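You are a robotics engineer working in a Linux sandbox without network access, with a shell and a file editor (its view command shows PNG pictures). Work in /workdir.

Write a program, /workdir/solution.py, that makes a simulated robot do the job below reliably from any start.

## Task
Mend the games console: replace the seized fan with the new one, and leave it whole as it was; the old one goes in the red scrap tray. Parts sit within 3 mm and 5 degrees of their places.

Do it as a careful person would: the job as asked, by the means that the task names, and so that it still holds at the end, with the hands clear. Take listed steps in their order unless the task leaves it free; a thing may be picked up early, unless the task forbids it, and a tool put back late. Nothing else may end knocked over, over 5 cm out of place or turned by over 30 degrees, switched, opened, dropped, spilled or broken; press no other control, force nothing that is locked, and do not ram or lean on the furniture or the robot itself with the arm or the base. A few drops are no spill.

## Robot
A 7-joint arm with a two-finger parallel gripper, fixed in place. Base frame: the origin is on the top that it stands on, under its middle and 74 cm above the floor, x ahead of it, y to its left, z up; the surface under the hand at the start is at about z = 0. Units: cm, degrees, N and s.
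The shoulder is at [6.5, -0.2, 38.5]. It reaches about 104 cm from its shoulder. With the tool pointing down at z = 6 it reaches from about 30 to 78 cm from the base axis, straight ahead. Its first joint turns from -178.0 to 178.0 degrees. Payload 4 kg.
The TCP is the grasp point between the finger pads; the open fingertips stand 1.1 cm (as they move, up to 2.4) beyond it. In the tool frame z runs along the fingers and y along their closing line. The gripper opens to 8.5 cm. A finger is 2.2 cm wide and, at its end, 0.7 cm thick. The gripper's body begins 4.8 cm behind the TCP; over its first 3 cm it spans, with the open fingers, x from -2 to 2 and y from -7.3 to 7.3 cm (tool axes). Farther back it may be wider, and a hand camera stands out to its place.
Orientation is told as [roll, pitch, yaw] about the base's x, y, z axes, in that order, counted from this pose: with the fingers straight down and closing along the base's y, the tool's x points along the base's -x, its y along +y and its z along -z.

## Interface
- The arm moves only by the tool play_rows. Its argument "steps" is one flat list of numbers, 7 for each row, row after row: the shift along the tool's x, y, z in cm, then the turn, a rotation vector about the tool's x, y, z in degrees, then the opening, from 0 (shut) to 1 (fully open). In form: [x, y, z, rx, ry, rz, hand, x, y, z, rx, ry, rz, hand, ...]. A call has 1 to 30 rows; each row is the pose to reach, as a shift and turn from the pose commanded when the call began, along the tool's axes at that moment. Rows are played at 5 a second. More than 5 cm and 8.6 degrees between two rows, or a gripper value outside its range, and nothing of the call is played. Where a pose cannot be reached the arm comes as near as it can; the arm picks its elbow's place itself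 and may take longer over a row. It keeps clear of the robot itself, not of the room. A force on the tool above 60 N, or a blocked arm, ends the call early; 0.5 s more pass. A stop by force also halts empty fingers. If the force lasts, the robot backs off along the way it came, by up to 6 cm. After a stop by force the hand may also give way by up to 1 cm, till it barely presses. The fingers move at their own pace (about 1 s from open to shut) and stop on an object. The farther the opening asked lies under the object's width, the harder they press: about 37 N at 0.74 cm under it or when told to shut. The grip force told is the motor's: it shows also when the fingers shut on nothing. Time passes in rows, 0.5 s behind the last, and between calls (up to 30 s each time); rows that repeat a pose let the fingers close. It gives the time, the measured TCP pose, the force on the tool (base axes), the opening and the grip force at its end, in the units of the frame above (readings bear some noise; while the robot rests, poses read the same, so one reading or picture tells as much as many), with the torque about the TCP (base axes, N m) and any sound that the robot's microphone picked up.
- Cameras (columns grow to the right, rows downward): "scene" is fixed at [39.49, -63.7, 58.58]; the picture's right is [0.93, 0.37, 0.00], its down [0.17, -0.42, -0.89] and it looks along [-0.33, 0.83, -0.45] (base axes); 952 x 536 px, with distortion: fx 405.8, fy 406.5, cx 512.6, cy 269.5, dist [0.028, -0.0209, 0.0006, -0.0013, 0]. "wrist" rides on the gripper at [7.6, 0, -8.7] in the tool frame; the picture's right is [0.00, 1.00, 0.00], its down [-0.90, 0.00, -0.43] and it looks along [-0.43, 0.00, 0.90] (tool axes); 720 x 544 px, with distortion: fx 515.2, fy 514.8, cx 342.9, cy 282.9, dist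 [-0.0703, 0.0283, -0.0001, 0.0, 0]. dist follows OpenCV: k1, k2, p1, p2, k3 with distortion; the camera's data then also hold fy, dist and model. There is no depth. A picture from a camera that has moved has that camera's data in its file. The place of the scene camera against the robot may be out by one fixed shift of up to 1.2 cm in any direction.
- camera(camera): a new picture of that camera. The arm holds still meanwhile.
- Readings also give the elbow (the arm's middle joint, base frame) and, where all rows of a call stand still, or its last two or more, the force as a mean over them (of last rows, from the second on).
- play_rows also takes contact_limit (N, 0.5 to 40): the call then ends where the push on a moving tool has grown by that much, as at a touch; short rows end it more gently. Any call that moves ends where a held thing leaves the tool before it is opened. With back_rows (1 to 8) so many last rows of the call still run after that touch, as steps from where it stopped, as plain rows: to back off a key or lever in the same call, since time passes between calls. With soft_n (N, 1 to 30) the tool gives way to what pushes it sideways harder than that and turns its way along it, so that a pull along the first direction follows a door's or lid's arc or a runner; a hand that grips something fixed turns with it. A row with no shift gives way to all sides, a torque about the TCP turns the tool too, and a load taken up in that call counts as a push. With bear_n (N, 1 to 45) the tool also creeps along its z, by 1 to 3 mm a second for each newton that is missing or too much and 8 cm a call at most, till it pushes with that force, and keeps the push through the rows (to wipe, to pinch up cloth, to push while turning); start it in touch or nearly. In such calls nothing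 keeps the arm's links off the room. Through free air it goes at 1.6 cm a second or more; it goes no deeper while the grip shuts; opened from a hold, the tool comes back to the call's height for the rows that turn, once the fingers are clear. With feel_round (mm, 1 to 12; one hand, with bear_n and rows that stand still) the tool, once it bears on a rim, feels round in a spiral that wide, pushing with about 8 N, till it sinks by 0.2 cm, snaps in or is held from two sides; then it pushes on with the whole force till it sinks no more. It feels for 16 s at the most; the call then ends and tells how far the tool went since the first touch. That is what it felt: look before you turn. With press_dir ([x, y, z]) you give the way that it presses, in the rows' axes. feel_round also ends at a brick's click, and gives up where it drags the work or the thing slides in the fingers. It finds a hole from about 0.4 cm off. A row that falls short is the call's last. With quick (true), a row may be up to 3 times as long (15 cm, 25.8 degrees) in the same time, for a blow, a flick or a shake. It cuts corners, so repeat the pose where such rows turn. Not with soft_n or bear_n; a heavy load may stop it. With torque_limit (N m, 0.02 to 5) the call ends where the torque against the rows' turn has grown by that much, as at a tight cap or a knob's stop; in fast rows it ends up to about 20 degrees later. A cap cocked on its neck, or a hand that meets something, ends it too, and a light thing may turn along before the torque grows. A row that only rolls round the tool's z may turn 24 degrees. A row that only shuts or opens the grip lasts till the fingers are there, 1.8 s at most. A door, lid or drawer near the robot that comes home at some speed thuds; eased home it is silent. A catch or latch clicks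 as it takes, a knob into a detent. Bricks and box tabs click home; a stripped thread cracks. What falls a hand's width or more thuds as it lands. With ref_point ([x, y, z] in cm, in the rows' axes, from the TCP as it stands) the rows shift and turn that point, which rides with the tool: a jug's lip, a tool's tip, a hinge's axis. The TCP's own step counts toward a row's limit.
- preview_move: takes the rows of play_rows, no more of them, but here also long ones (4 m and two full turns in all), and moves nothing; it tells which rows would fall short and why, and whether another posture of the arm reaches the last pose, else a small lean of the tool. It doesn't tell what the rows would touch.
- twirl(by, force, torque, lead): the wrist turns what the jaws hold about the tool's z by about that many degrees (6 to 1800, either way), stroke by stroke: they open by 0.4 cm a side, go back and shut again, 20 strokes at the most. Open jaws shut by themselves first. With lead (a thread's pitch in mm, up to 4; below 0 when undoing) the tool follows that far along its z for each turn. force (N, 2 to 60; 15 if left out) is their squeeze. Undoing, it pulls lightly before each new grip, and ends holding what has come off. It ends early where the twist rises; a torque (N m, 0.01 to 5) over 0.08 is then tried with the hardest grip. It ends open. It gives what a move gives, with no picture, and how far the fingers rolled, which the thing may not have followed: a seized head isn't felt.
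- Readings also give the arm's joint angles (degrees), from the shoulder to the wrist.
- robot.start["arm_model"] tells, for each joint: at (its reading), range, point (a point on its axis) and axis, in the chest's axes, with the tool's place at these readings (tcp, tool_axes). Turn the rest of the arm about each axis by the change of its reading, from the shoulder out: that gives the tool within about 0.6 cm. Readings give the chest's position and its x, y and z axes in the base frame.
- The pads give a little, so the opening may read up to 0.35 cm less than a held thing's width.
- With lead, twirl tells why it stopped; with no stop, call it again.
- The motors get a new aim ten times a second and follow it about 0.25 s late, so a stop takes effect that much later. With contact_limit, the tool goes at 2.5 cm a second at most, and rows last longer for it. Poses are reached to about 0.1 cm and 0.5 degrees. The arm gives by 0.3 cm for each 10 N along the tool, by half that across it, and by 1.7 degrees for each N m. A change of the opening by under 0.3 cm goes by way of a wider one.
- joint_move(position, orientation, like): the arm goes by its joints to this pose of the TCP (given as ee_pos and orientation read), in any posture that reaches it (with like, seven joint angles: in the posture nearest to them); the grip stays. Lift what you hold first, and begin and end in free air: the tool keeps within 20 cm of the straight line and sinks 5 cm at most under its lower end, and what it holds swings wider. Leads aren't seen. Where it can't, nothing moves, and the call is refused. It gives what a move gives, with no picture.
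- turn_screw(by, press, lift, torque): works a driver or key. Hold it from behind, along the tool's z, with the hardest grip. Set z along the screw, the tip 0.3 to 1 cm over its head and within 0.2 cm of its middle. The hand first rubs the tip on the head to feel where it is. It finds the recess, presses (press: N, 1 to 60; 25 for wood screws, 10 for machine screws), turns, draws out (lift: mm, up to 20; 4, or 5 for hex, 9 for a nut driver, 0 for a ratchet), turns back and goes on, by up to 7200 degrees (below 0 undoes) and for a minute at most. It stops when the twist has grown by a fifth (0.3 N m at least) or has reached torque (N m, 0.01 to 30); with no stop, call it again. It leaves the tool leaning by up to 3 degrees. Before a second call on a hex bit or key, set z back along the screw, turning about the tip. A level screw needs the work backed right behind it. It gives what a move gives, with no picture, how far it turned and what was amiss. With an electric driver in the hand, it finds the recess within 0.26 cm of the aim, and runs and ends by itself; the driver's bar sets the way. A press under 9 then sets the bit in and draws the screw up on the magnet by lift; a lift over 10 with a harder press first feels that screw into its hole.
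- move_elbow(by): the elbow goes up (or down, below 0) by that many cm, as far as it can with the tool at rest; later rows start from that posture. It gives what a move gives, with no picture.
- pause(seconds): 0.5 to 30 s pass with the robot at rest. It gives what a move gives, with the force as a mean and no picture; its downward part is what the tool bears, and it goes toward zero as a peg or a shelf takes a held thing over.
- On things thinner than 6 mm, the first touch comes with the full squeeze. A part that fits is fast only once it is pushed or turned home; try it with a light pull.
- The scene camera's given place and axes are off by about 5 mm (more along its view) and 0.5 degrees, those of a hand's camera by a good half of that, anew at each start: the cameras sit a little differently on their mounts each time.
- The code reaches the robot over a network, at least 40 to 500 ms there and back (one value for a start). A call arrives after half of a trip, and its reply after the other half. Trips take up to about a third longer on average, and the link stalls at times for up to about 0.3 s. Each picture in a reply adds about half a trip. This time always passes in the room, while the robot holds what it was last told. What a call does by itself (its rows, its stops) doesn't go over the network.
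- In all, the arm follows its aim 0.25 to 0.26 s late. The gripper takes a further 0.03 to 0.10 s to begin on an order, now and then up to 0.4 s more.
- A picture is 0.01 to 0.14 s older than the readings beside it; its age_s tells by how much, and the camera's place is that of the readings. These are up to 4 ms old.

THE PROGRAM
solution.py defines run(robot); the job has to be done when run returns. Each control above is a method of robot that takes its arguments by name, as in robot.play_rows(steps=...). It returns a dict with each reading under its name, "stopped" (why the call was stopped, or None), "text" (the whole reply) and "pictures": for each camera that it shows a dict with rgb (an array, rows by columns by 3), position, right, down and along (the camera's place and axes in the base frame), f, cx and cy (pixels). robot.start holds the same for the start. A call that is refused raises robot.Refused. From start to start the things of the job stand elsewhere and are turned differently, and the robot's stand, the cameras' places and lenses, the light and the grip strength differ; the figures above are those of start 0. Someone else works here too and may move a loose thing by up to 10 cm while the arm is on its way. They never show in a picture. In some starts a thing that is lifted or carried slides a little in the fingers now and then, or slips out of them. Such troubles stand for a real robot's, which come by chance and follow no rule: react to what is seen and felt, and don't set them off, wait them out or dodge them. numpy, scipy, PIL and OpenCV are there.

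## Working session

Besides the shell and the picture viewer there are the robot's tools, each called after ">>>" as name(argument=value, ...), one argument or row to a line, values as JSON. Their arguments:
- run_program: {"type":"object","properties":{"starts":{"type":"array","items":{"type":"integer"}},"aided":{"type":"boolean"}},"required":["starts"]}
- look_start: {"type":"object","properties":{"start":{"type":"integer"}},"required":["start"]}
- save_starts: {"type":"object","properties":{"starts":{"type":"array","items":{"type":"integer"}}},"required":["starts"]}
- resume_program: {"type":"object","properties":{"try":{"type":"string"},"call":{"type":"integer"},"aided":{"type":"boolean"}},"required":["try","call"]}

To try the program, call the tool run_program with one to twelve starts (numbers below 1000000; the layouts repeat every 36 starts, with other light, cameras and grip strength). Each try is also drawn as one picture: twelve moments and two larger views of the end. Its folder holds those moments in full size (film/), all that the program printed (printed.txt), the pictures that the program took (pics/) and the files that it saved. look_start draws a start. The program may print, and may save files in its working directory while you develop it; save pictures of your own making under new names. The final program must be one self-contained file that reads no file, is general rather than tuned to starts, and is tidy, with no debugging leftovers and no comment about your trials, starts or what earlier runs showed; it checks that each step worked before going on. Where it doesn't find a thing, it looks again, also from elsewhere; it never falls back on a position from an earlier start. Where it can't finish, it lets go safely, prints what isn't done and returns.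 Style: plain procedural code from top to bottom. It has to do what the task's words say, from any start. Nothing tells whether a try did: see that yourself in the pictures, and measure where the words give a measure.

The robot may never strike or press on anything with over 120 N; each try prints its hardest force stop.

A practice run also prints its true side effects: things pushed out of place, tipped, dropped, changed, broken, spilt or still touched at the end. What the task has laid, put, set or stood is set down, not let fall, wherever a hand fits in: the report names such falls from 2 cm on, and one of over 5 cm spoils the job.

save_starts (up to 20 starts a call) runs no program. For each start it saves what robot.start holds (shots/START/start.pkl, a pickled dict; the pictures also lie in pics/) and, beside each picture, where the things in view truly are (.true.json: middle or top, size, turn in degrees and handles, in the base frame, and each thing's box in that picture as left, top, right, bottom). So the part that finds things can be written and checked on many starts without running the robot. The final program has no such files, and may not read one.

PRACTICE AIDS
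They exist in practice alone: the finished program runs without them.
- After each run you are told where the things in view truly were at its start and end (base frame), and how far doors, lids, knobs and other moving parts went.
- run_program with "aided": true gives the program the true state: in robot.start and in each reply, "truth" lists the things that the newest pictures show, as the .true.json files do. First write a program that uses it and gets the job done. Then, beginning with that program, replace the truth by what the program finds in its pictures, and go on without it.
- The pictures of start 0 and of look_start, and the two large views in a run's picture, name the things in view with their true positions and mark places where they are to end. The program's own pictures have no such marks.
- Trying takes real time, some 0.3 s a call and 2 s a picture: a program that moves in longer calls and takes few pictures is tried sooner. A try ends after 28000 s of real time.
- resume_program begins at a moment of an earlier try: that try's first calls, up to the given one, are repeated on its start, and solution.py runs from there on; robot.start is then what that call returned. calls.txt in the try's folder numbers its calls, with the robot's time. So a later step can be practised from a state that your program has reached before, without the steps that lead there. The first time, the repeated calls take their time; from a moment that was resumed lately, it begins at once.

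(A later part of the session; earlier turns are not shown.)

View /workdir/view/scene0.png

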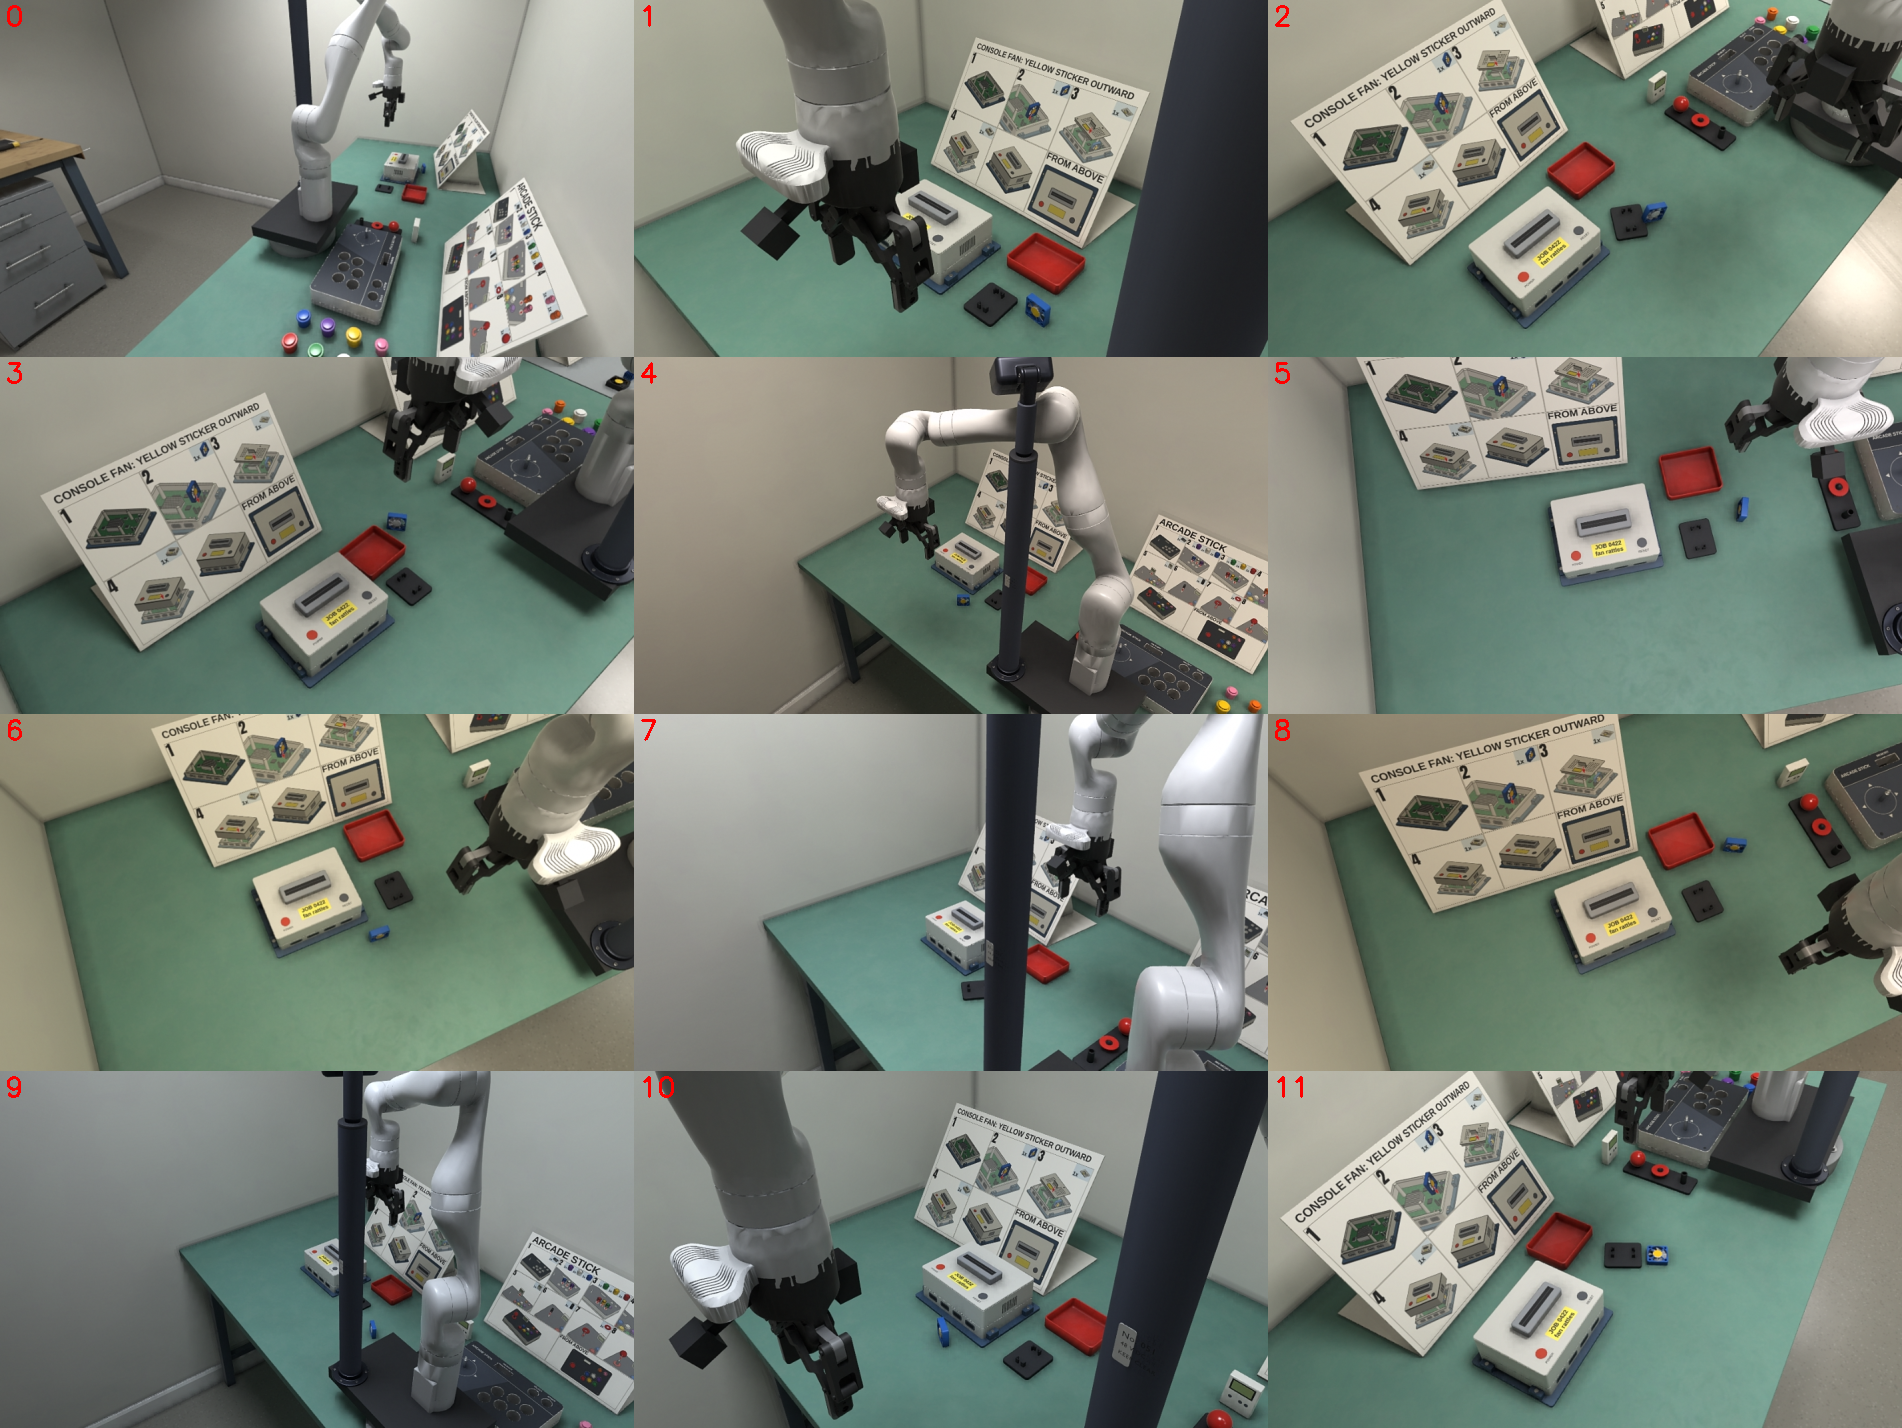

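View /workdir/view/scene1.png

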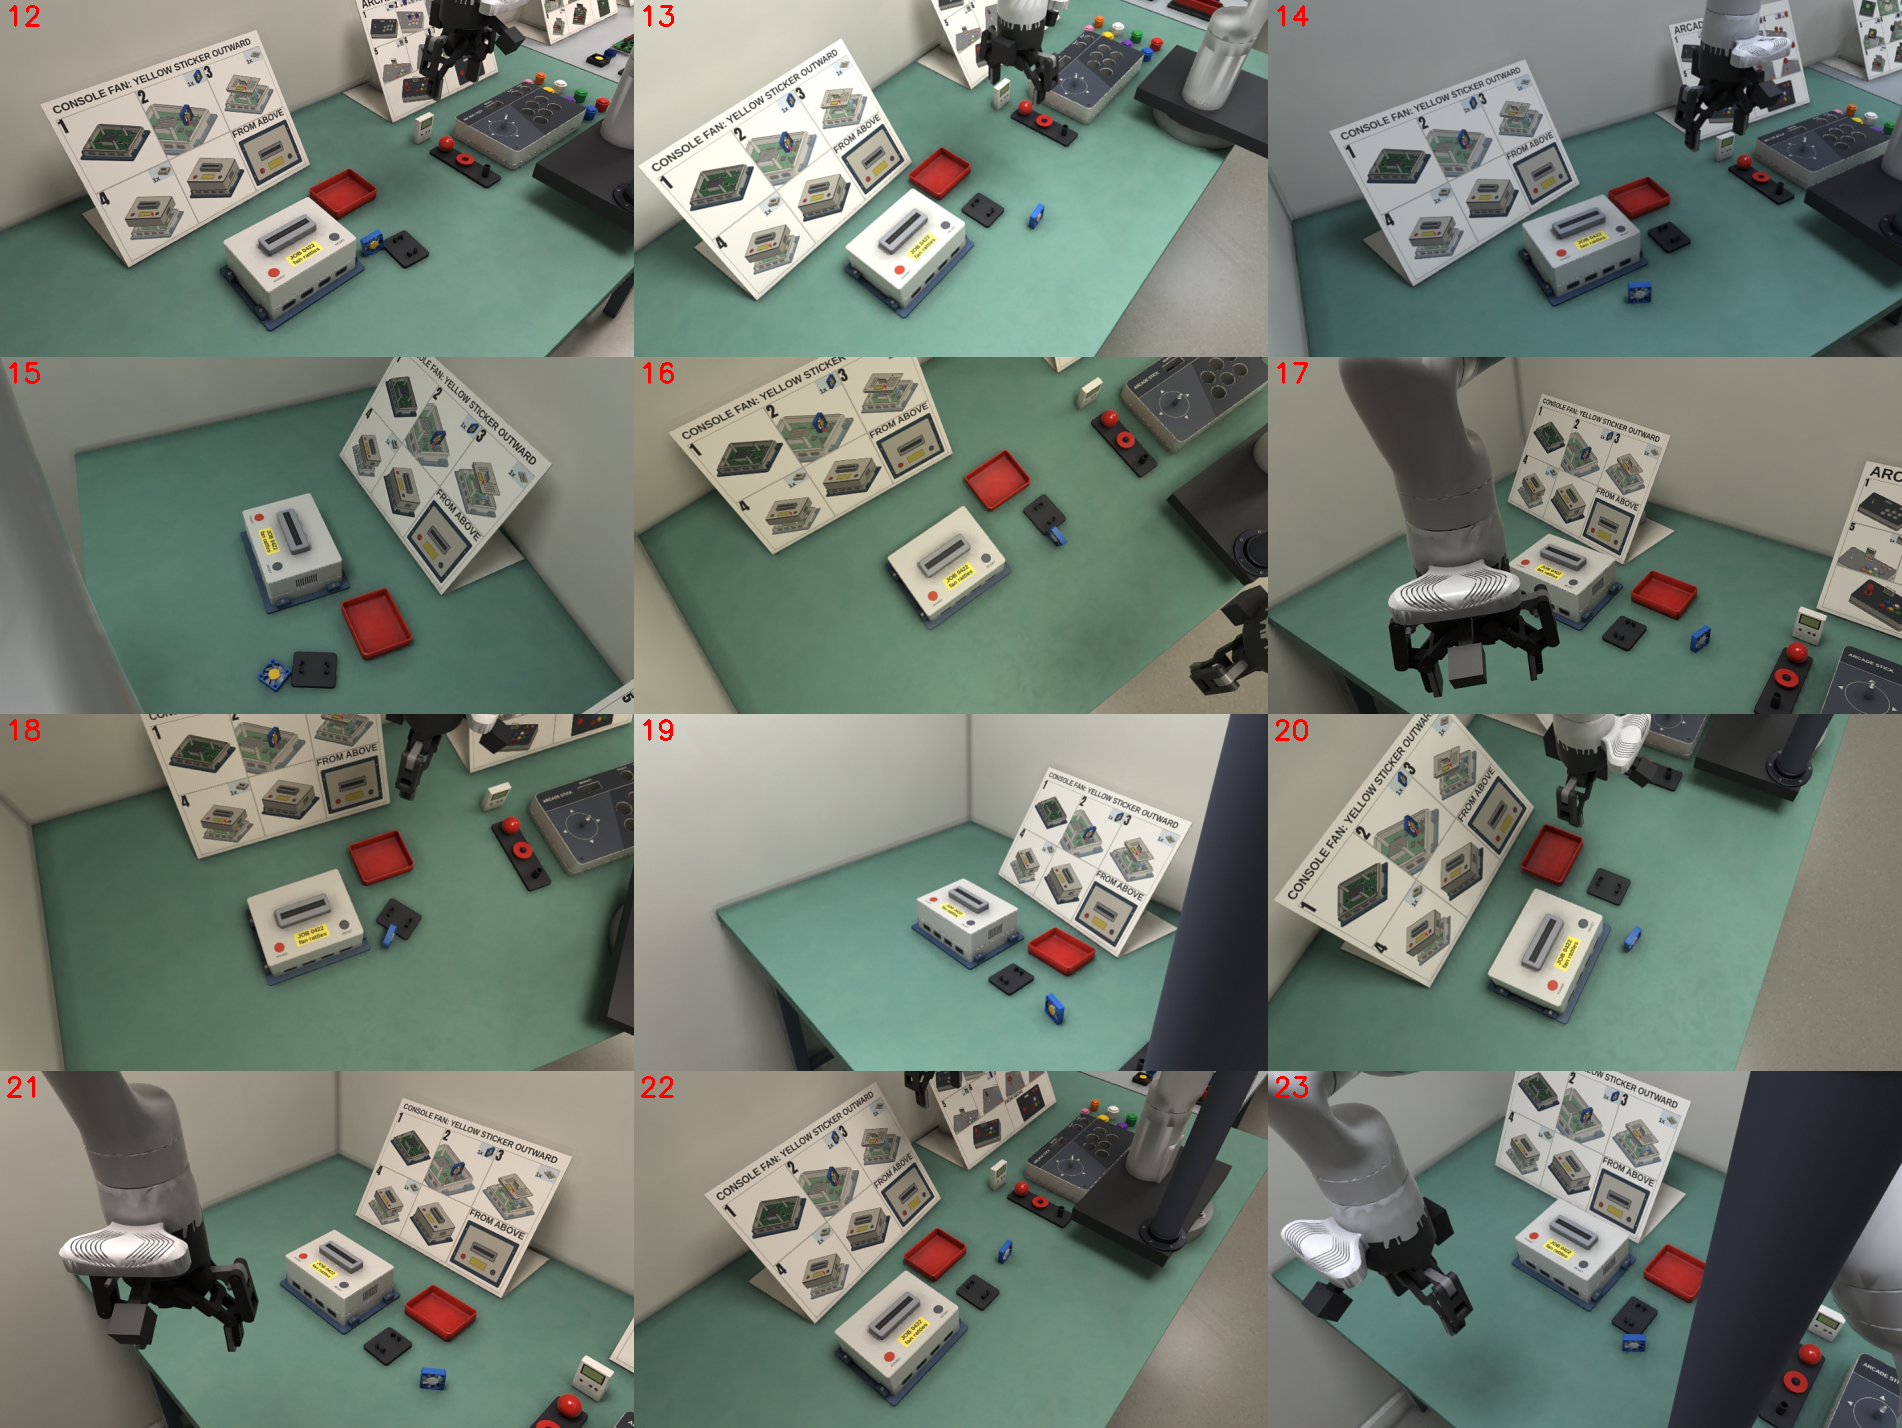

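View /workdir/view/scene2.png

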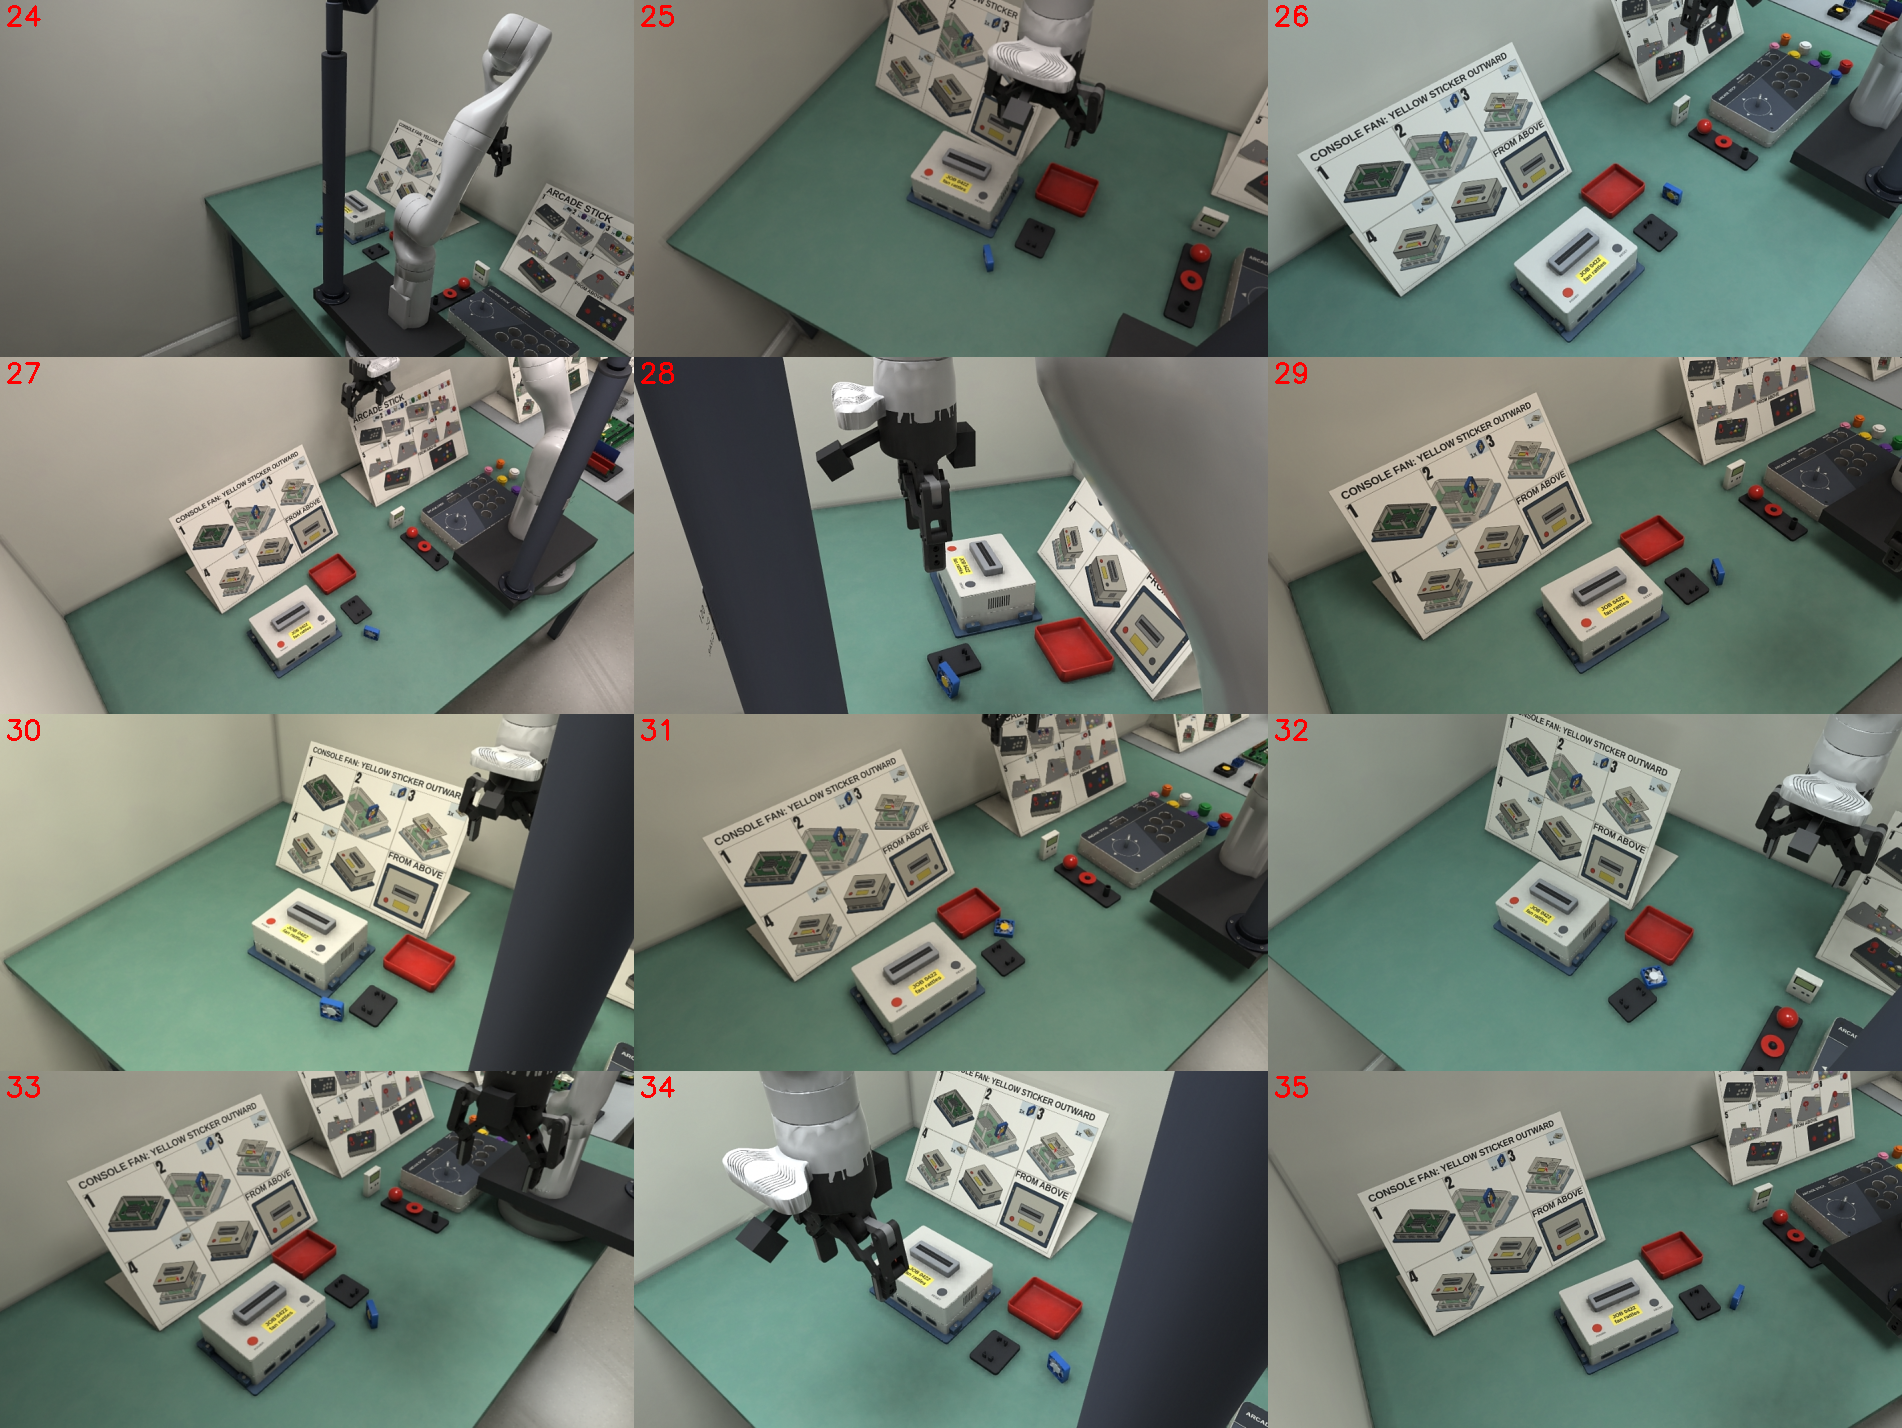

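```bash
cd /workdir; mkdir -p dev; cat > dev/lib.py <<'E'
import numpy as np, cv2, pickle, os, sys, time
from scipy.spatial.transform import Rotation as Rot
R0 = np.diag([-1.0, 1.0, -1.0])
class S: pass
st = S()
def rz(a): return Rot.from_euler('z', a, degrees=True).as_matrix()
def ry(a): return Rot.from_euler('y', a, degrees=True).as_matrix()
def rx(a): return Rot.from_euler('x', a, degrees=True).as_matrix()
def pose_of(r): return np.array(r['ee_pos'], float), Rot.from_euler('xyz', r['orientation'], degrees=True).as_matrix() @ R0
def down(yaw, lean=0.0, side=0.0): return rz(yaw) @ ry(lean) @ rx(side) @ R0
def init(robot):
    st.robot = robot; st.r = robot.start; st.p, st.R = pose_of(robot.start); st.hand = min(1.0, robot.start['gripper_width'] / 8.5); st.n = 0
def brief(r, tag=''):
    print(tag, 't=%.1f' % r['clock'], r['ee_pos'], r['orientation'], 'F', r['contact_force'], 'T', r['wrist_torque'], 'w', r['gripper_width'], r['grip_force'], 'stop', r['stopped'], 'J', r['joint angles'])
    for l in r['text'].split('\n'):
        if not l.startswith(('clock', 'ee_pos', 'orientation', 'contact_force', 'wrist_torque', 'gripper_width', 'grip_force', 'joint angles', 'elbow', 'chest')): print('     |', l)
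def rows_to(poses):
    out = []
    for p, R, h in poses:
        out += list(st.R.T @ (p - st.p)) + list(Rot.from_matrix(st.R.T @ R).as_rotvec(degrees=True)) + [h]
    return [float(x) for x in out]
def line(p0, Ra, p, R, hand, step, turn):
    rv = Rot.from_matrix(Ra.T @ R).as_rotvec()
    n = max(1, int(np.ceil(max(np.linalg.norm(p - p0) / step, np.degrees(np.linalg.norm(rv)) / turn))))
    return [(p0 + (p - p0) * k / n, Ra @ Rot.from_rotvec(rv * k / n).as_matrix(), hand) for k in range(1, n + 1)]
def play(poses, tag='', **kw):
    for i in range(0, len(poses), 20):
        part = poses[i:i + 20]
        r = st.robot.play_rows(steps=rows_to(part), **kw)
        st.r = r; st.hand = part[-1][2]
        brief(r, tag)
        if r['stopped']:
            st.p, st.R = pose_of(r); return r
        st.p, st.R = part[-1][0], part[-1][1]
    return r
def go(p=None, R=None, hand=None, step=3.0, turn=8.0, tag='go', hold=0, **kw):
    p = st.p if p is None else np.array(p, float); R = st.R if R is None else R; hand = st.hand if hand is None else hand
    poses = line(st.p, st.R, p, R, hand, step, turn)
    return play(poses + [poses[-1]] * hold, tag, **kw)
def grip(h, tag='grip'): return play([(st.p, st.R, h)] * 2, tag)
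def snap(name, cam='wrist'):
    r = st.robot.camera(camera=cam)
    pic = r['pictures'][cam]
    pickle.dump({'pic': pic, 'r': {k: v for k, v in r.items() if k != 'pictures'}}, open(name + '.pkl', 'wb'))
    return r
def view(target, dist, R):
    cam = np.array([7.6, 0, -8.7]); along = np.array([-0.43, 0, 0.903])
    return np.array(target, float) - R @ (cam + dist * along)
E
cat > dev/e1.py <<'E'
def run(robot):
    init(robot)
    print(os.getcwd(), os.listdir('.'), sys.version, os.cpu_count())
    print([a for a in dir(robot) if not a.startswith('_')])
    print(robot.start.get('truth'))
    C = np.array([27.3, 68.0, 0])
    go([20, 55, 28], down(0)); snap('a0')
    R = down(0, -25)
    go(view([52, 62, 13], 36, R), R); snap('a1')
    go(view([52, 68, 16], 22, R), R); snap('a2')
    go(view([52, 55, 16], 22, R), R); snap('a3')
    go([20, 55, 28], down(0))
    R = down(90); go(view(C + [0, 0, 5], 28, R), R); snap('a4')
    R = down(45); go(view(C + [0, 0, 5], 28, R), R); snap('a5')
    R = down(0); go(view(C + [0, 0, 5], 28, R), R); snap('a6')
    snap('a7', 'scene')
    R = down(90, -25); go(view(C + [0, -8, 3], 22, R), R); snap('a8')
    R = down(90); go(view([26, 43.3, 2], 20, R), R); snap('a9')
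E
cat dev/lib.py dev/e1.py > solution.py
```

```text
(no output)
```

>>> run_program(
  starts=[1],
  aided=true,
)

```text
start 1: the program ran to its end; ended at 28 s after 20 calls; force stops 0; side effects: none; picture: runs/004_start1/film.png
truly, at the start (base frame, cm): new fan middle [26.0, 43.3, 2.0], turned 174.0 degrees; console lid middle [27.3, 68.0, 6.3], turned -90.0 degrees; red scrap tray top [36.3, 49.0, 0.4], turned -90.0 degrees; fan holder middle [23.3, 50.5, 0.9], turned -90.0 degrees
truly, at the end (base frame, cm): new fan middle [26.0, 43.3, 2.0], turned 174.0 degrees; console lid middle [27.3, 68.0, 6.3], turned -90.0 degrees; fan holder middle [23.3, 50.5, 0.9], turned -90.0 degrees; red scrap tray middle [36.3, 49.0, 1.3], turned -90.0 degrees; leaflet middle [55.1, 67.1, 13.3], turned -93.0 degrees; arcade stick case middle [28.3, 1.0, 4.5], turned -90.0 degrees
e': 'fan holder', 'centre': [23.3, 50.5, 0.9], 'size': [6.0, 7.2, 1.8], 'yaw': -90.0, 'tilt': 0, 'foot_top_z': [0.0, 1.8]}]
go t=2.4 [19.98, 54.89, 28.06] [-0.1, 0.2, 0.0] F [-0.5, -0.5, -0.3] T [-0.01, 0.0, 0.02] w 8.53 0.0 stop None J [72.2, 41.0, -6.5, 70.4, 4.4, 69.0, 101.4]
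     | joints allow a turn about the tool's z of: [310.0, -100.0]
go t=5.0 [34.74, 62.06, 31.34] [0.1, -25.0, -0.2] F [-0.3, -0.2, -0.7] T [0.01, -0.06, -0.05] w 8.53 0.0 stop None J [77.8, 51.6, 5.6, 48.0, 20.4, 74.6, 100.8]
     | joints allow a turn about the tool's z of: [300.0, -80.0]
go t=7.6 [44.55, 67.37, 25.78] [0.3, -25.1, -0.2] F [-0.5, -1.3, 0.3] T [0.0, 0.01, 0.01] w 8.53 0.0 stop None J [69.2, 77.2, 6.2, 1.4, 17.0, 91.5, 113.4]
     | out of reach, approached as far as the arm can: row 5 (row 5: joint 4 at its end (1 is at the shoulder); short by 1.5 cm and 0.0 degrees)
     | joints allow a turn about the tool's z of: [290.0, -60.0]
go t=10.4 [44.5, 54.34, 25.83] [0.3, -25.1, 0.1] F [-0.2, 0.0, 0.1] T [0.01, -0.03, -0.03] w 8.53 0.1 stop None J [68.1, 47.7, 6.8, 66.7, 21.0, 56.0, 105.9]
     | joints allow a turn about the tool's z of: [330.0, -80.0]
go t=13.3 [18.93, 54.18, 28.52] [0.2, -0.2, 0.0] F [0.2, 0.0, -1.0] T [-0.02, 0.07, 0.0] w 8.53 0.1 stop None J [73.2, 39.2, -6.2, 72.9, 4.4, 67.9, 100.3]
     | joints allow a turn about the tool's z of: [320.0, -110.0]
go t=17.0 [26.17, 62.66, 22.13] [0.1, -0.1, 90.0] F [0.1, -0.8, 0.0] T [0.0, 0.03, -0.01] w 8.53 0.1 stop None J [54.9, 68.2, -61.4, 46.4, 54.7, 86.1, 175.5]
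     | joints allow a turn about the tool's z of: [360.0, 0.0]
go t=19.3 [23.01, 64.15, 22.13] [-0.1, 0.0, 44.8] F [-0.1, 0.0, -0.8] T [-0.05, 0.03, -0.03] w 8.53 0.0 stop None J [60.1, 66.7, -53.7, 44.1, 48.1, 84.6, 130.4]
     | joints allow a turn about the tool's z of: [330.0, -50.0]
go t=21.6 [21.68, 67.25, 21.98] [0.0, -0.2, 0.1] F [-0.3, -0.1, 0.1] T [0.01, 0.04, 0.05] w 8.53 0.1 stop None J [67.0, 69.4, -47.3, 32.1, 43.8, 87.8, 90.1]
     | joints allow a turn about the tool's z of: [280.0, -90.0]
go t=25.5 [26.28, 52.93, 12.73] [-0.2, -25.2, 90.3] F [-1.4, -0.1, 0.5] T [0.01, -0.02, 0.01] w 8.53 0.0 stop None J [30.5, 59.9, -53.6, 105.4, 85.8, 30.2, 136.6]
     | joints allow a turn about the tool's z of: [360.0, -40.0]
go t=27.4 [24.84, 41.68, 11.91] [0.0, -0.5, 90.0] F [0.4, 0.0, -0.2] T [0.02, -0.08, 0.0] w 8.53 0.0 stop None J [32.1, 59.1, -56.6, 103.2, 61.5, 54.3, 153.3]
     | joints allow a turn about the tool's z of: [360.0, -30.0]
```

```bash
cd /workdir; ls -R runs/004_start1 | head -70; head -c 1500 runs/004_start1/printed.txt; cat runs/004_start1/calls.txt | cut -c1-200 | head
```

```text
runs/004_start1:
a0.pkl
a1.pkl
a2.pkl
a3.pkl
a4.pkl
a5.pkl
a6.pkl
a7.pkl
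a8.pkl
a9.pkl
calls.txt
film
film.png
pics
printed.txt
solution.py

runs/004_start1/film:
00_0s.png
01_5s.png
02_5s.png
03_11s.png
04_11s.png
05_17s.png
06_17s.png
07_22s.png
08_22s.png
09_28s.png
10_28s.png
11_28s.png

runs/004_start1/pics:
000_scene.json
000_scene.png
000_wrist.json
000_wrist.png
002_wrist.json
002_wrist.png
004_wrist.json
004_wrist.png
007_wrist.json
007_wrist.png
010_wrist.json
010_wrist.png
014_wrist.json
014_wrist.png
016_wrist.json
016_wrist.png
018_wrist.json
018_wrist.png
019_scene.json
019_scene.png
021_wrist.json
021_wrist.png
024_wrist.json
024_wrist.png
/workdir/runs/004_start1 ['.link', 'solution.py', 'printed.txt', 'pics'] 3.13.15 (main, Aug  5 2026, 12:25:43) [GCC 15.3.0] 2
['Refused', 'start']
[{'name': 'new fan', 'centre': [26.0, 43.3, 2.0], 'size': [1.2, 4.0, 4.0], 'yaw': 174.0, 'tilt': 0, 'foot_top_z': [0.0, 4.0]}, {'name': 'console lid', 'centre': [27.3, 68.0, 6.3], 'size': [17.6, 13.6, 6.1], 'yaw': -90.0, 'tilt': 0, 'foot_top_z': [3.2, 9.3]}, {'name': 'red scrap tray', 'top': [36.3, 49.0, 0.4], 'size': [10.0, 8.0], 'yaw': -90.0}, {'name': 'fan holder', 'centre': [23.3, 50.5, 0.9], 'size': [6.0, 7.2, 1.8], 'yaw': -90.0, 'tilt': 0, 'foot_top_z': [0.0, 1.8]}]
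go t=2.4 [19.98, 54.89, 28.06] [-0.1, 0.2, 0.0] F [-0.5, -0.5, -0.3] T [-0.01, 0.0, 0.02] w 8.53 0.0 stop None J [72.2, 41.0, -6.5, 70.4, 4.4, 69.0, 101.4]
     | joints allow a turn about the tool's z of: [310.0, -100.0]
go t=5.0 [34.74, 62.06, 31.34] [0.1, -25.0, -0.2] F [-0.3, -0.2, -0.7] T [0.01, -0.06, -0.05] w 8.53 0.0 stop None J [77.8, 51.6, 5.6, 48.0, 20.4, 74.6, 100.8]
     | joints allow a turn about the tool's z of: [300.0, -80.0]
go t=7.6 [44.55, 67.37, 25.78] [0.3, -25.1, -0.2] F [-0.5, -1.3, 0.3] T [0.0, 0.01, 0.01] w 8.53 0.0 stop None J [69.2, 77.2, 6.2, 1.4, 17.0, 91.5, 113.4]
     | out of reach, approached as far as the arm can: row 5 (row 5: joint 4 at its end (1 is at the shoulder); short by 1.5 cm and 0.0 degrees)
     | joints allow a turn about the tool's z of: [290.0, -60.0]
go t=10.4 [44.5, 54.34, 25.83] [0.3, -25.1, 0.1] F [-0.2, 0.0, 01 2.4 s play_rows
2 2.6 s camera
3 5.0 s play_rows
4 5.2 s camera
5 7.6 s play_rows
6 7.8 s camera
7 10.4 s play_rows
8 10.6 s camera
9 13.3 s play_rows
10 17.0 s play_rows
```

```bash
cd /workdir; cat > tools/mont.py <<'E'
import sys, pickle, cv2, numpy as np
out, cols, scale = sys.argv[1], int(sys.argv[2]), float(sys.argv[3])
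ims=[]
for f in sys.argv[4:]:
    crop=None
    if '@' in f: f,c=f.split('@'); crop=list(map(int,c.split(',')))
    im = pickle.load(open(f,'rb'))['pic']['rgb'][:,:,::-1] if f.endswith('.pkl') else cv2.imread(f)
    if crop: im=im[crop[1]:crop[3],crop[0]:crop[2]]
    im=cv2.resize(im,None,fx=scale,fy=scale,interpolation=cv2.INTER_CUBIC if scale>1 else cv2.INTER_AREA).copy()
    cv2.putText(im,f.split('/')[-1][:-4],(3,14),0,0.5,(0,0,255),1)
    ims.append(im)
h=max(i.shape[0] for i in ims); w=max(i.shape[1] for i in ims)
ims=[cv2.copyMakeBorder(i,0,h-i.shape[0],0,w-i.shape[1],0) for i in ims]
while len(ims)%cols: ims.append(np.zeros_like(ims[0]))
cv2.imwrite(out,np.vstack([np.hstack(ims[i:i+cols]) for i in range(0,len(ims),cols)]))
E
R=runs/004_start1; python3 tools/mont.py view/m.png 2 1.3 $R/a2.pkl $R/a3.pkl; python3 tools/mont.py view/m2.png 2 1 $R/a4.pkl $R/a5.pkl $R/a8.pkl $R/a9.pkl
```

```text
(no output)
```

View /workdir/view/m.png

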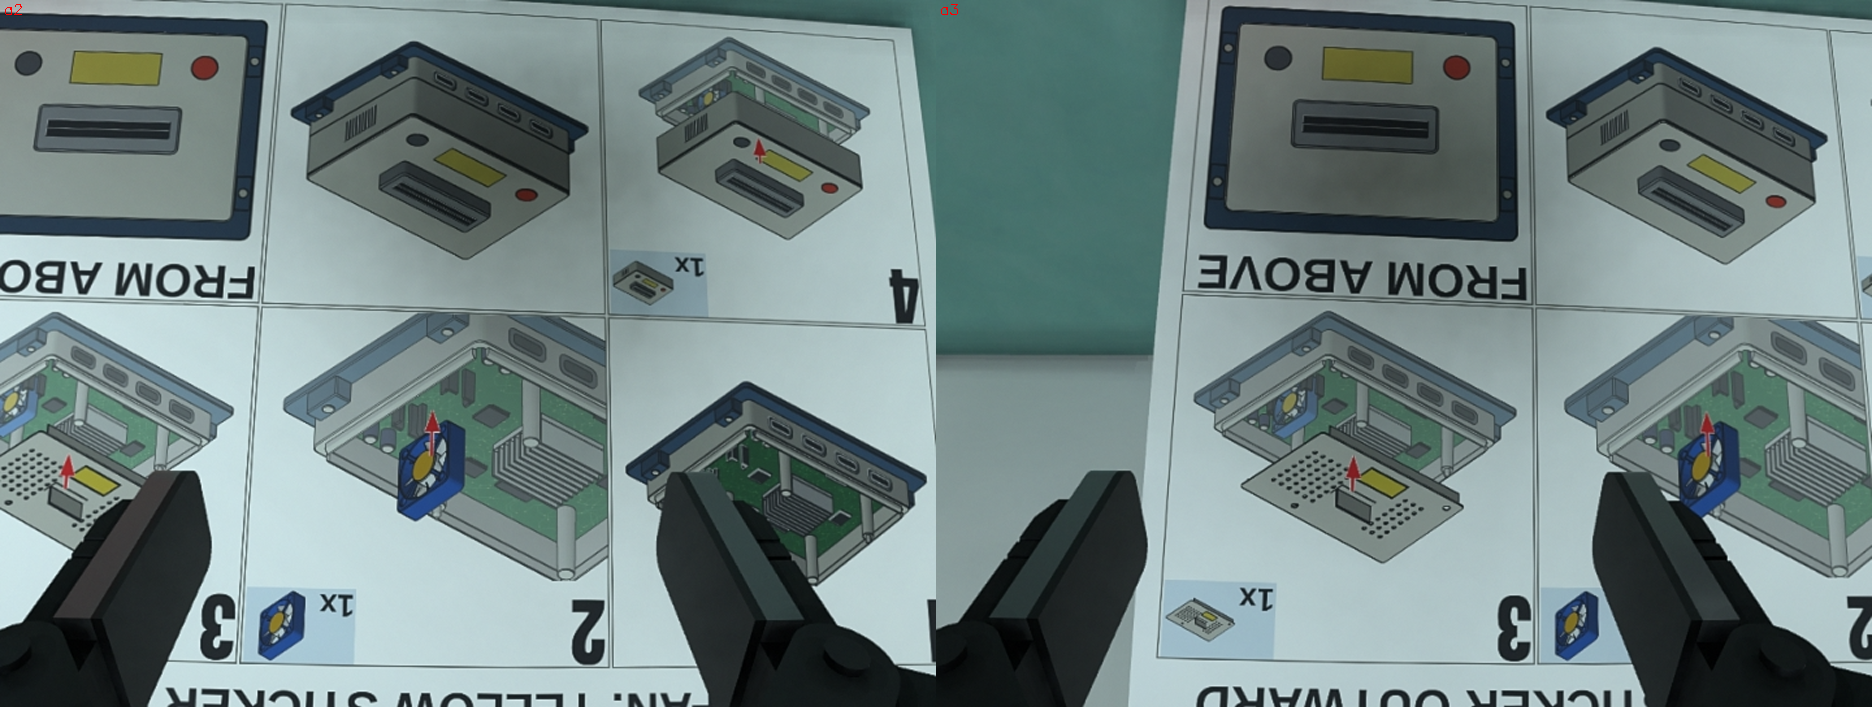

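View /workdir/view/m2.png

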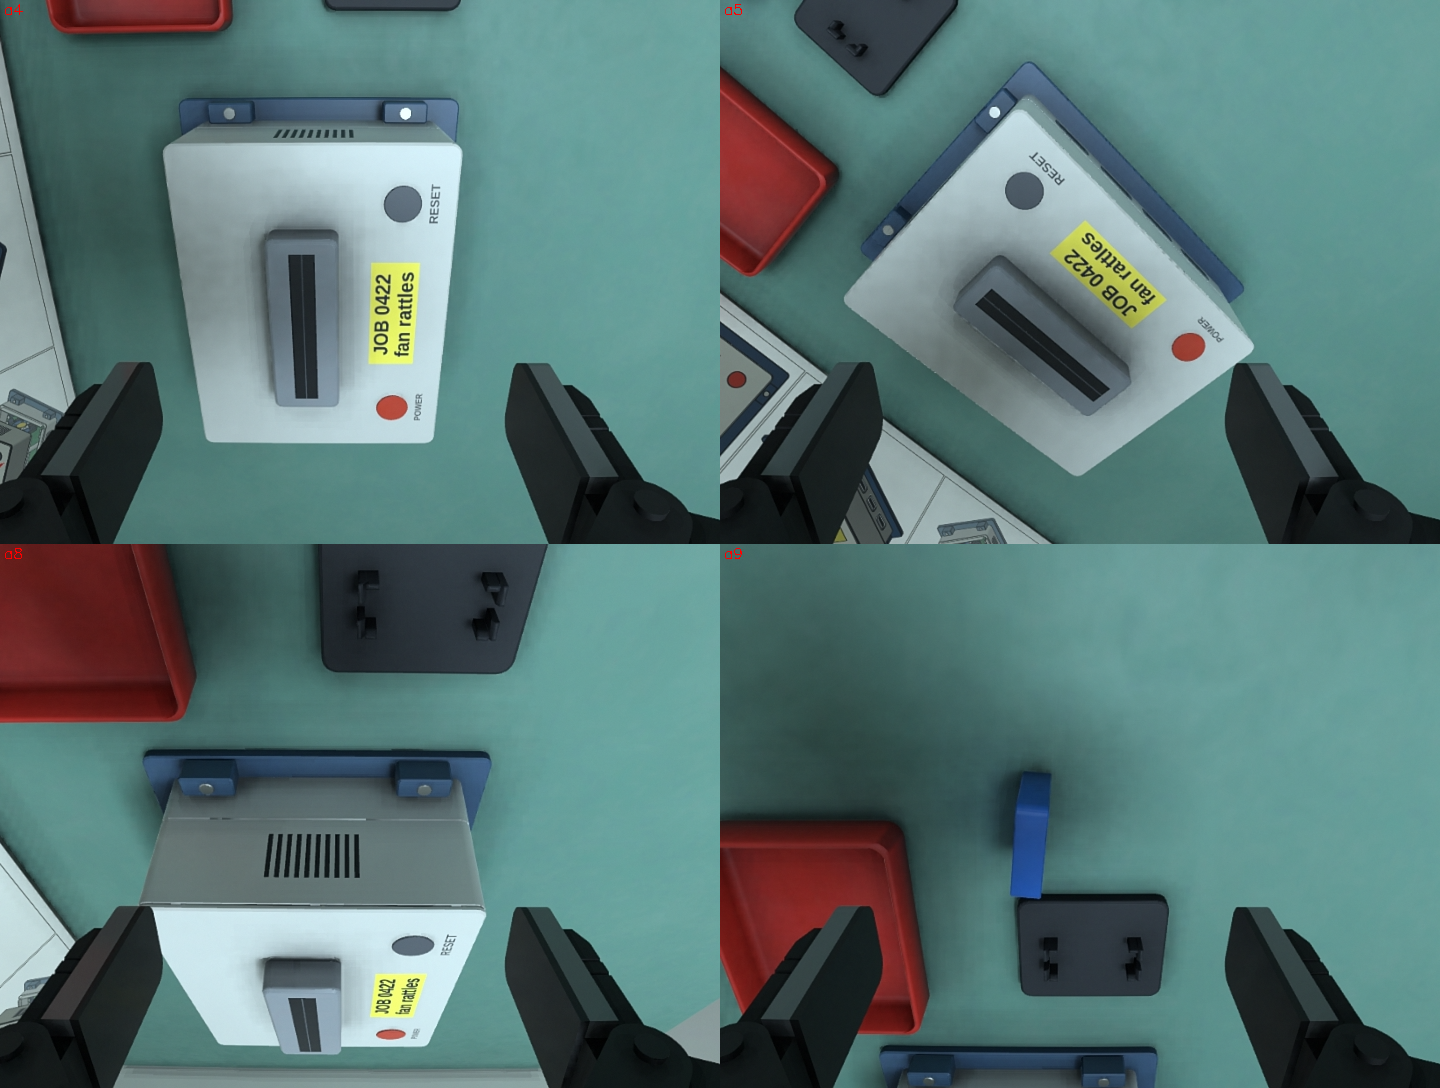

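```bash
cd /workdir; python3 - <<'E'
s=open('dev/lib.py').read()
s=s.replace("if r['stopped']:","if r['stopped'] or 'out of reach' in r['text']:")
s=s.replace("'elbow', 'chest'))","'elbow', 'chest', 'joints allow'))")
open('dev/lib.py','w').write(s)
E
cat > dev/e2.py <<'E'
def run(robot):
    init(robot)
    C = np.array([27.3, 68.0, 0])
    R = down(90)
    go([8, 55, 15], R)
    for h in (0.0, 0.2, 0.4, 0.7):
        go([8, 55, 4], hand=h); grip(h); snap('f%d' % (h*10))
        go([8, 55, 0], step=0.3, contact_limit=3, tag='touch table h=%.1f' % h)
        go([8, 55, 5])
    go([8, 55, 15], R, hand=0.65)
    go(C + [0, 0, 14], R)
    snap('b0')
    go(C + [0, 0, 8], step=0.3, contact_limit=3, tag='touch lid')
    go(st.p + [0, 0, 0.7])
    snap('b1')
    grip(0.0)
    snap('b2')
    for k in range(3):
        go(st.p + [0, 0, 0.4], step=0.2, hold=2, tag='lift')
    go(st.p + [0, 0, 5], step=1, hold=2, tag='lift')
    snap('b3'); snap('b3s', 'scene')
    go(st.p + [-21, 0, 0], step=2)
    go(st.p + [0, 0, -12], step=0.5, contact_limit=5, tag='set')
    snap('b4')
    grip(0.65)
    go([st.p[0], st.p[1], 20])
    R = down(90); go(view(C + [0, 0, 4], 24, R), R); snap('c0')
    R = down(45); go(view(C + [0, 0, 4], 24, R), R); snap('c1')
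    R = down(0); go(view(C + [0, 0, 4], 24, R), R); snap('c2')
    R = down(135); go(view(C + [0, 0, 4], 24, R), R); snap('c3')
    R = down(90, -25); go(view(C + [0, -3, 3], 24, R), R); snap('c4')
    print(st.r.get('truth'))
E
cat dev/lib.py dev/e2.py > solution.py
```

```text
(no output)
```

>>> run_program(
  starts=[1],
  aided=true,
)

```text
start 1: the program ran to its end; ended at 72 s after 51 calls; force stops 0; side effects: none; picture: runs/005_start1/film.png
truly, at the start (base frame, cm): new fan middle [26.0, 43.3, 2.0], turned 174.0 degrees; console lid middle [27.3, 68.0, 6.3], turned -90.0 degrees; red scrap tray top [36.3, 49.0, 0.4], turned -90.0 degrees; fan holder middle [23.3, 50.5, 0.9], turned -90.0 degrees
truly, at the end (base frame, cm): new fan middle [26.0, 43.3, 2.0], turned 174.0 degrees; console lid middle [27.3, 68.0, 6.3], turned -90.0 degrees; red scrap tray top [36.3, 49.0, 0.4], turned -90.0 degrees; fan holder middle [23.3, 50.5, 0.9], turned -90.0 degrees; red scrap tray middle [36.3, 49.0, 1.3], turned -90.0 degrees; leaflet middle [55.1, 67.1, 13.3], turned -93.0 degrees
4.87, 66.93, 16.2] [-0.5, -0.5, 89.4] F [1.0, -0.7, 0.4] T [0.03, 0.03, 0.01] w 0.0 23.9 stop None J [72.6, 86.4, -98.7, 46.8, 94.0, 98.6, 150.1]
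set t=53.5 [4.97, 66.97, 6.28] [-0.4, -0.5, 89.4] F [0.6, 0.5, 0.1] T [0.02, 0.02, -0.03] w 0.0 23.4 stop None J [71.7, 94.5, -95.8, 48.5, 97.8, 91.2, 149.6]
set t=55.0 [4.93, 66.95, 4.14] [-0.4, -0.5, 89.5] F [-0.3, 0.7, -1.4] T [0.0, 0.0, -0.01] w 0.0 24.1 stop None J [71.7, 96.5, -96.0, 48.4, 99.3, 89.9, 149.6]
grip t=57.3 [4.94, 66.96, 4.17] [-0.4, -0.5, 89.5] F [-0.5, 0.1, -0.3] T [0.0, 0.03, 0.0] w 5.6 0.1 stop None J [71.7, 96.4, -96.0, 48.4, 99.3, 89.9, 149.6]
     | mean force: [0.1, -0.19, -0.11]
go t=59.3 [4.9, 66.94, 19.96] [-0.3, -0.5, 89.5] F [1.0, 0.0, -1.1] T [-0.02, -0.02, 0.03] w 5.6 0.0 stop None J [73.4, 83.5, -100.2, 44.3, 93.3, 101.5, 151.6]
go t=61.6 [27.23, 65.27, 16.86] [0.4, 0.0, 90.0] F [1.1, 0.4, -0.3] T [-0.03, 0.04, 0.03] w 5.6 0.0 stop None J [57.0, 85.9, -99.8, 37.7, 94.9, 99.2, 175.4]
go t=64.0 [25.22, 66.11, 17.0] [0.0, -0.1, 44.9] F [0.3, -1.2, -0.1] T [0.05, -0.01, -0.01] w 5.6 0.0 stop None J [59.2, 85.3, -98.3, 37.0, 93.8, 98.7, 128.7]
go t=66.3 [24.54, 68.15, 17.06] [-0.3, 0.2, 0.0] F [-0.2, 0.9, 0.0] T [-0.02, -0.01, 0.02] w 5.6 0.0 stop None J [64.7, 85.1, -99.4, 26.2, 96.0, 98.8, 89.2]
go t=69.8 [27.54, 66.78, 17.01] [0.0, -0.3, 86.2] F [-0.7, 0.0, -0.8] T [-0.04, 0.02, 0.03] w 5.6 0.1 stop None J [60.0, 85.2, -98.6, 31.0, 94.9, 98.2, 175.2]
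     | out of reach, approached as far as the arm can: row 12 (row 12: joint 7 at its end (1 is at the shoulder); short by 0.3 cm and 9.0 degrees)
go t=72.0 [27.13, 57.04, 13.59] [0.0, -25.0, 89.7] F [0.2, -0.2, -0.2] T [0.02, 0.02, -0.01] w 5.6 0.2 stop None J [27.3, 94.8, -99.5, 96.5, 107.5, 79.0, 146.5]
[{'name': 'new fan', 'centre': [26.0, 43.3, 2.0], 'size': [1.2, 4.0, 4.0], 'yaw': 174.0, 'tilt': 0, 'foot_top_z': [0.0, 4.0]}, {'name': 'console lid', 'centre': [27.3, 68.0, 6.3], 'size': [17.6, 13.6, 6.1], 'yaw': -90.0, 'tilt': 0, 'foot_top_z': [3.2, 9.3]}, {'name': 'red scrap tray', 'top': [36.3, 49.0, 0.4], 'size': [10.0, 8.0], 'yaw': -90.0}, {'name': 'fan holder', 'centre': [23.3, 50.5, 0.9], 'size': [6.0, 7.2, 1.8], 'yaw': -90.0, 'tilt': 0, 'foot_top_z': [0.0, 1.8]}, {'name': 'red scrap tray', 'centre': [36.3, 49.0, 1.3], 'size': [11.0, 9.0, 2.5], 'yaw': -90.0, 'tilt': 0, 'foot_top_z': [0.0, 2.5]}, {'name': 'leaflet', 'centre': [55.1, 67.1, 13.3], 'size': [42.0, 19.3, 26.5], 'yaw': -93.0, 'tilt': 0, 'foot_top_z': [0.0, 26.5]}]
```

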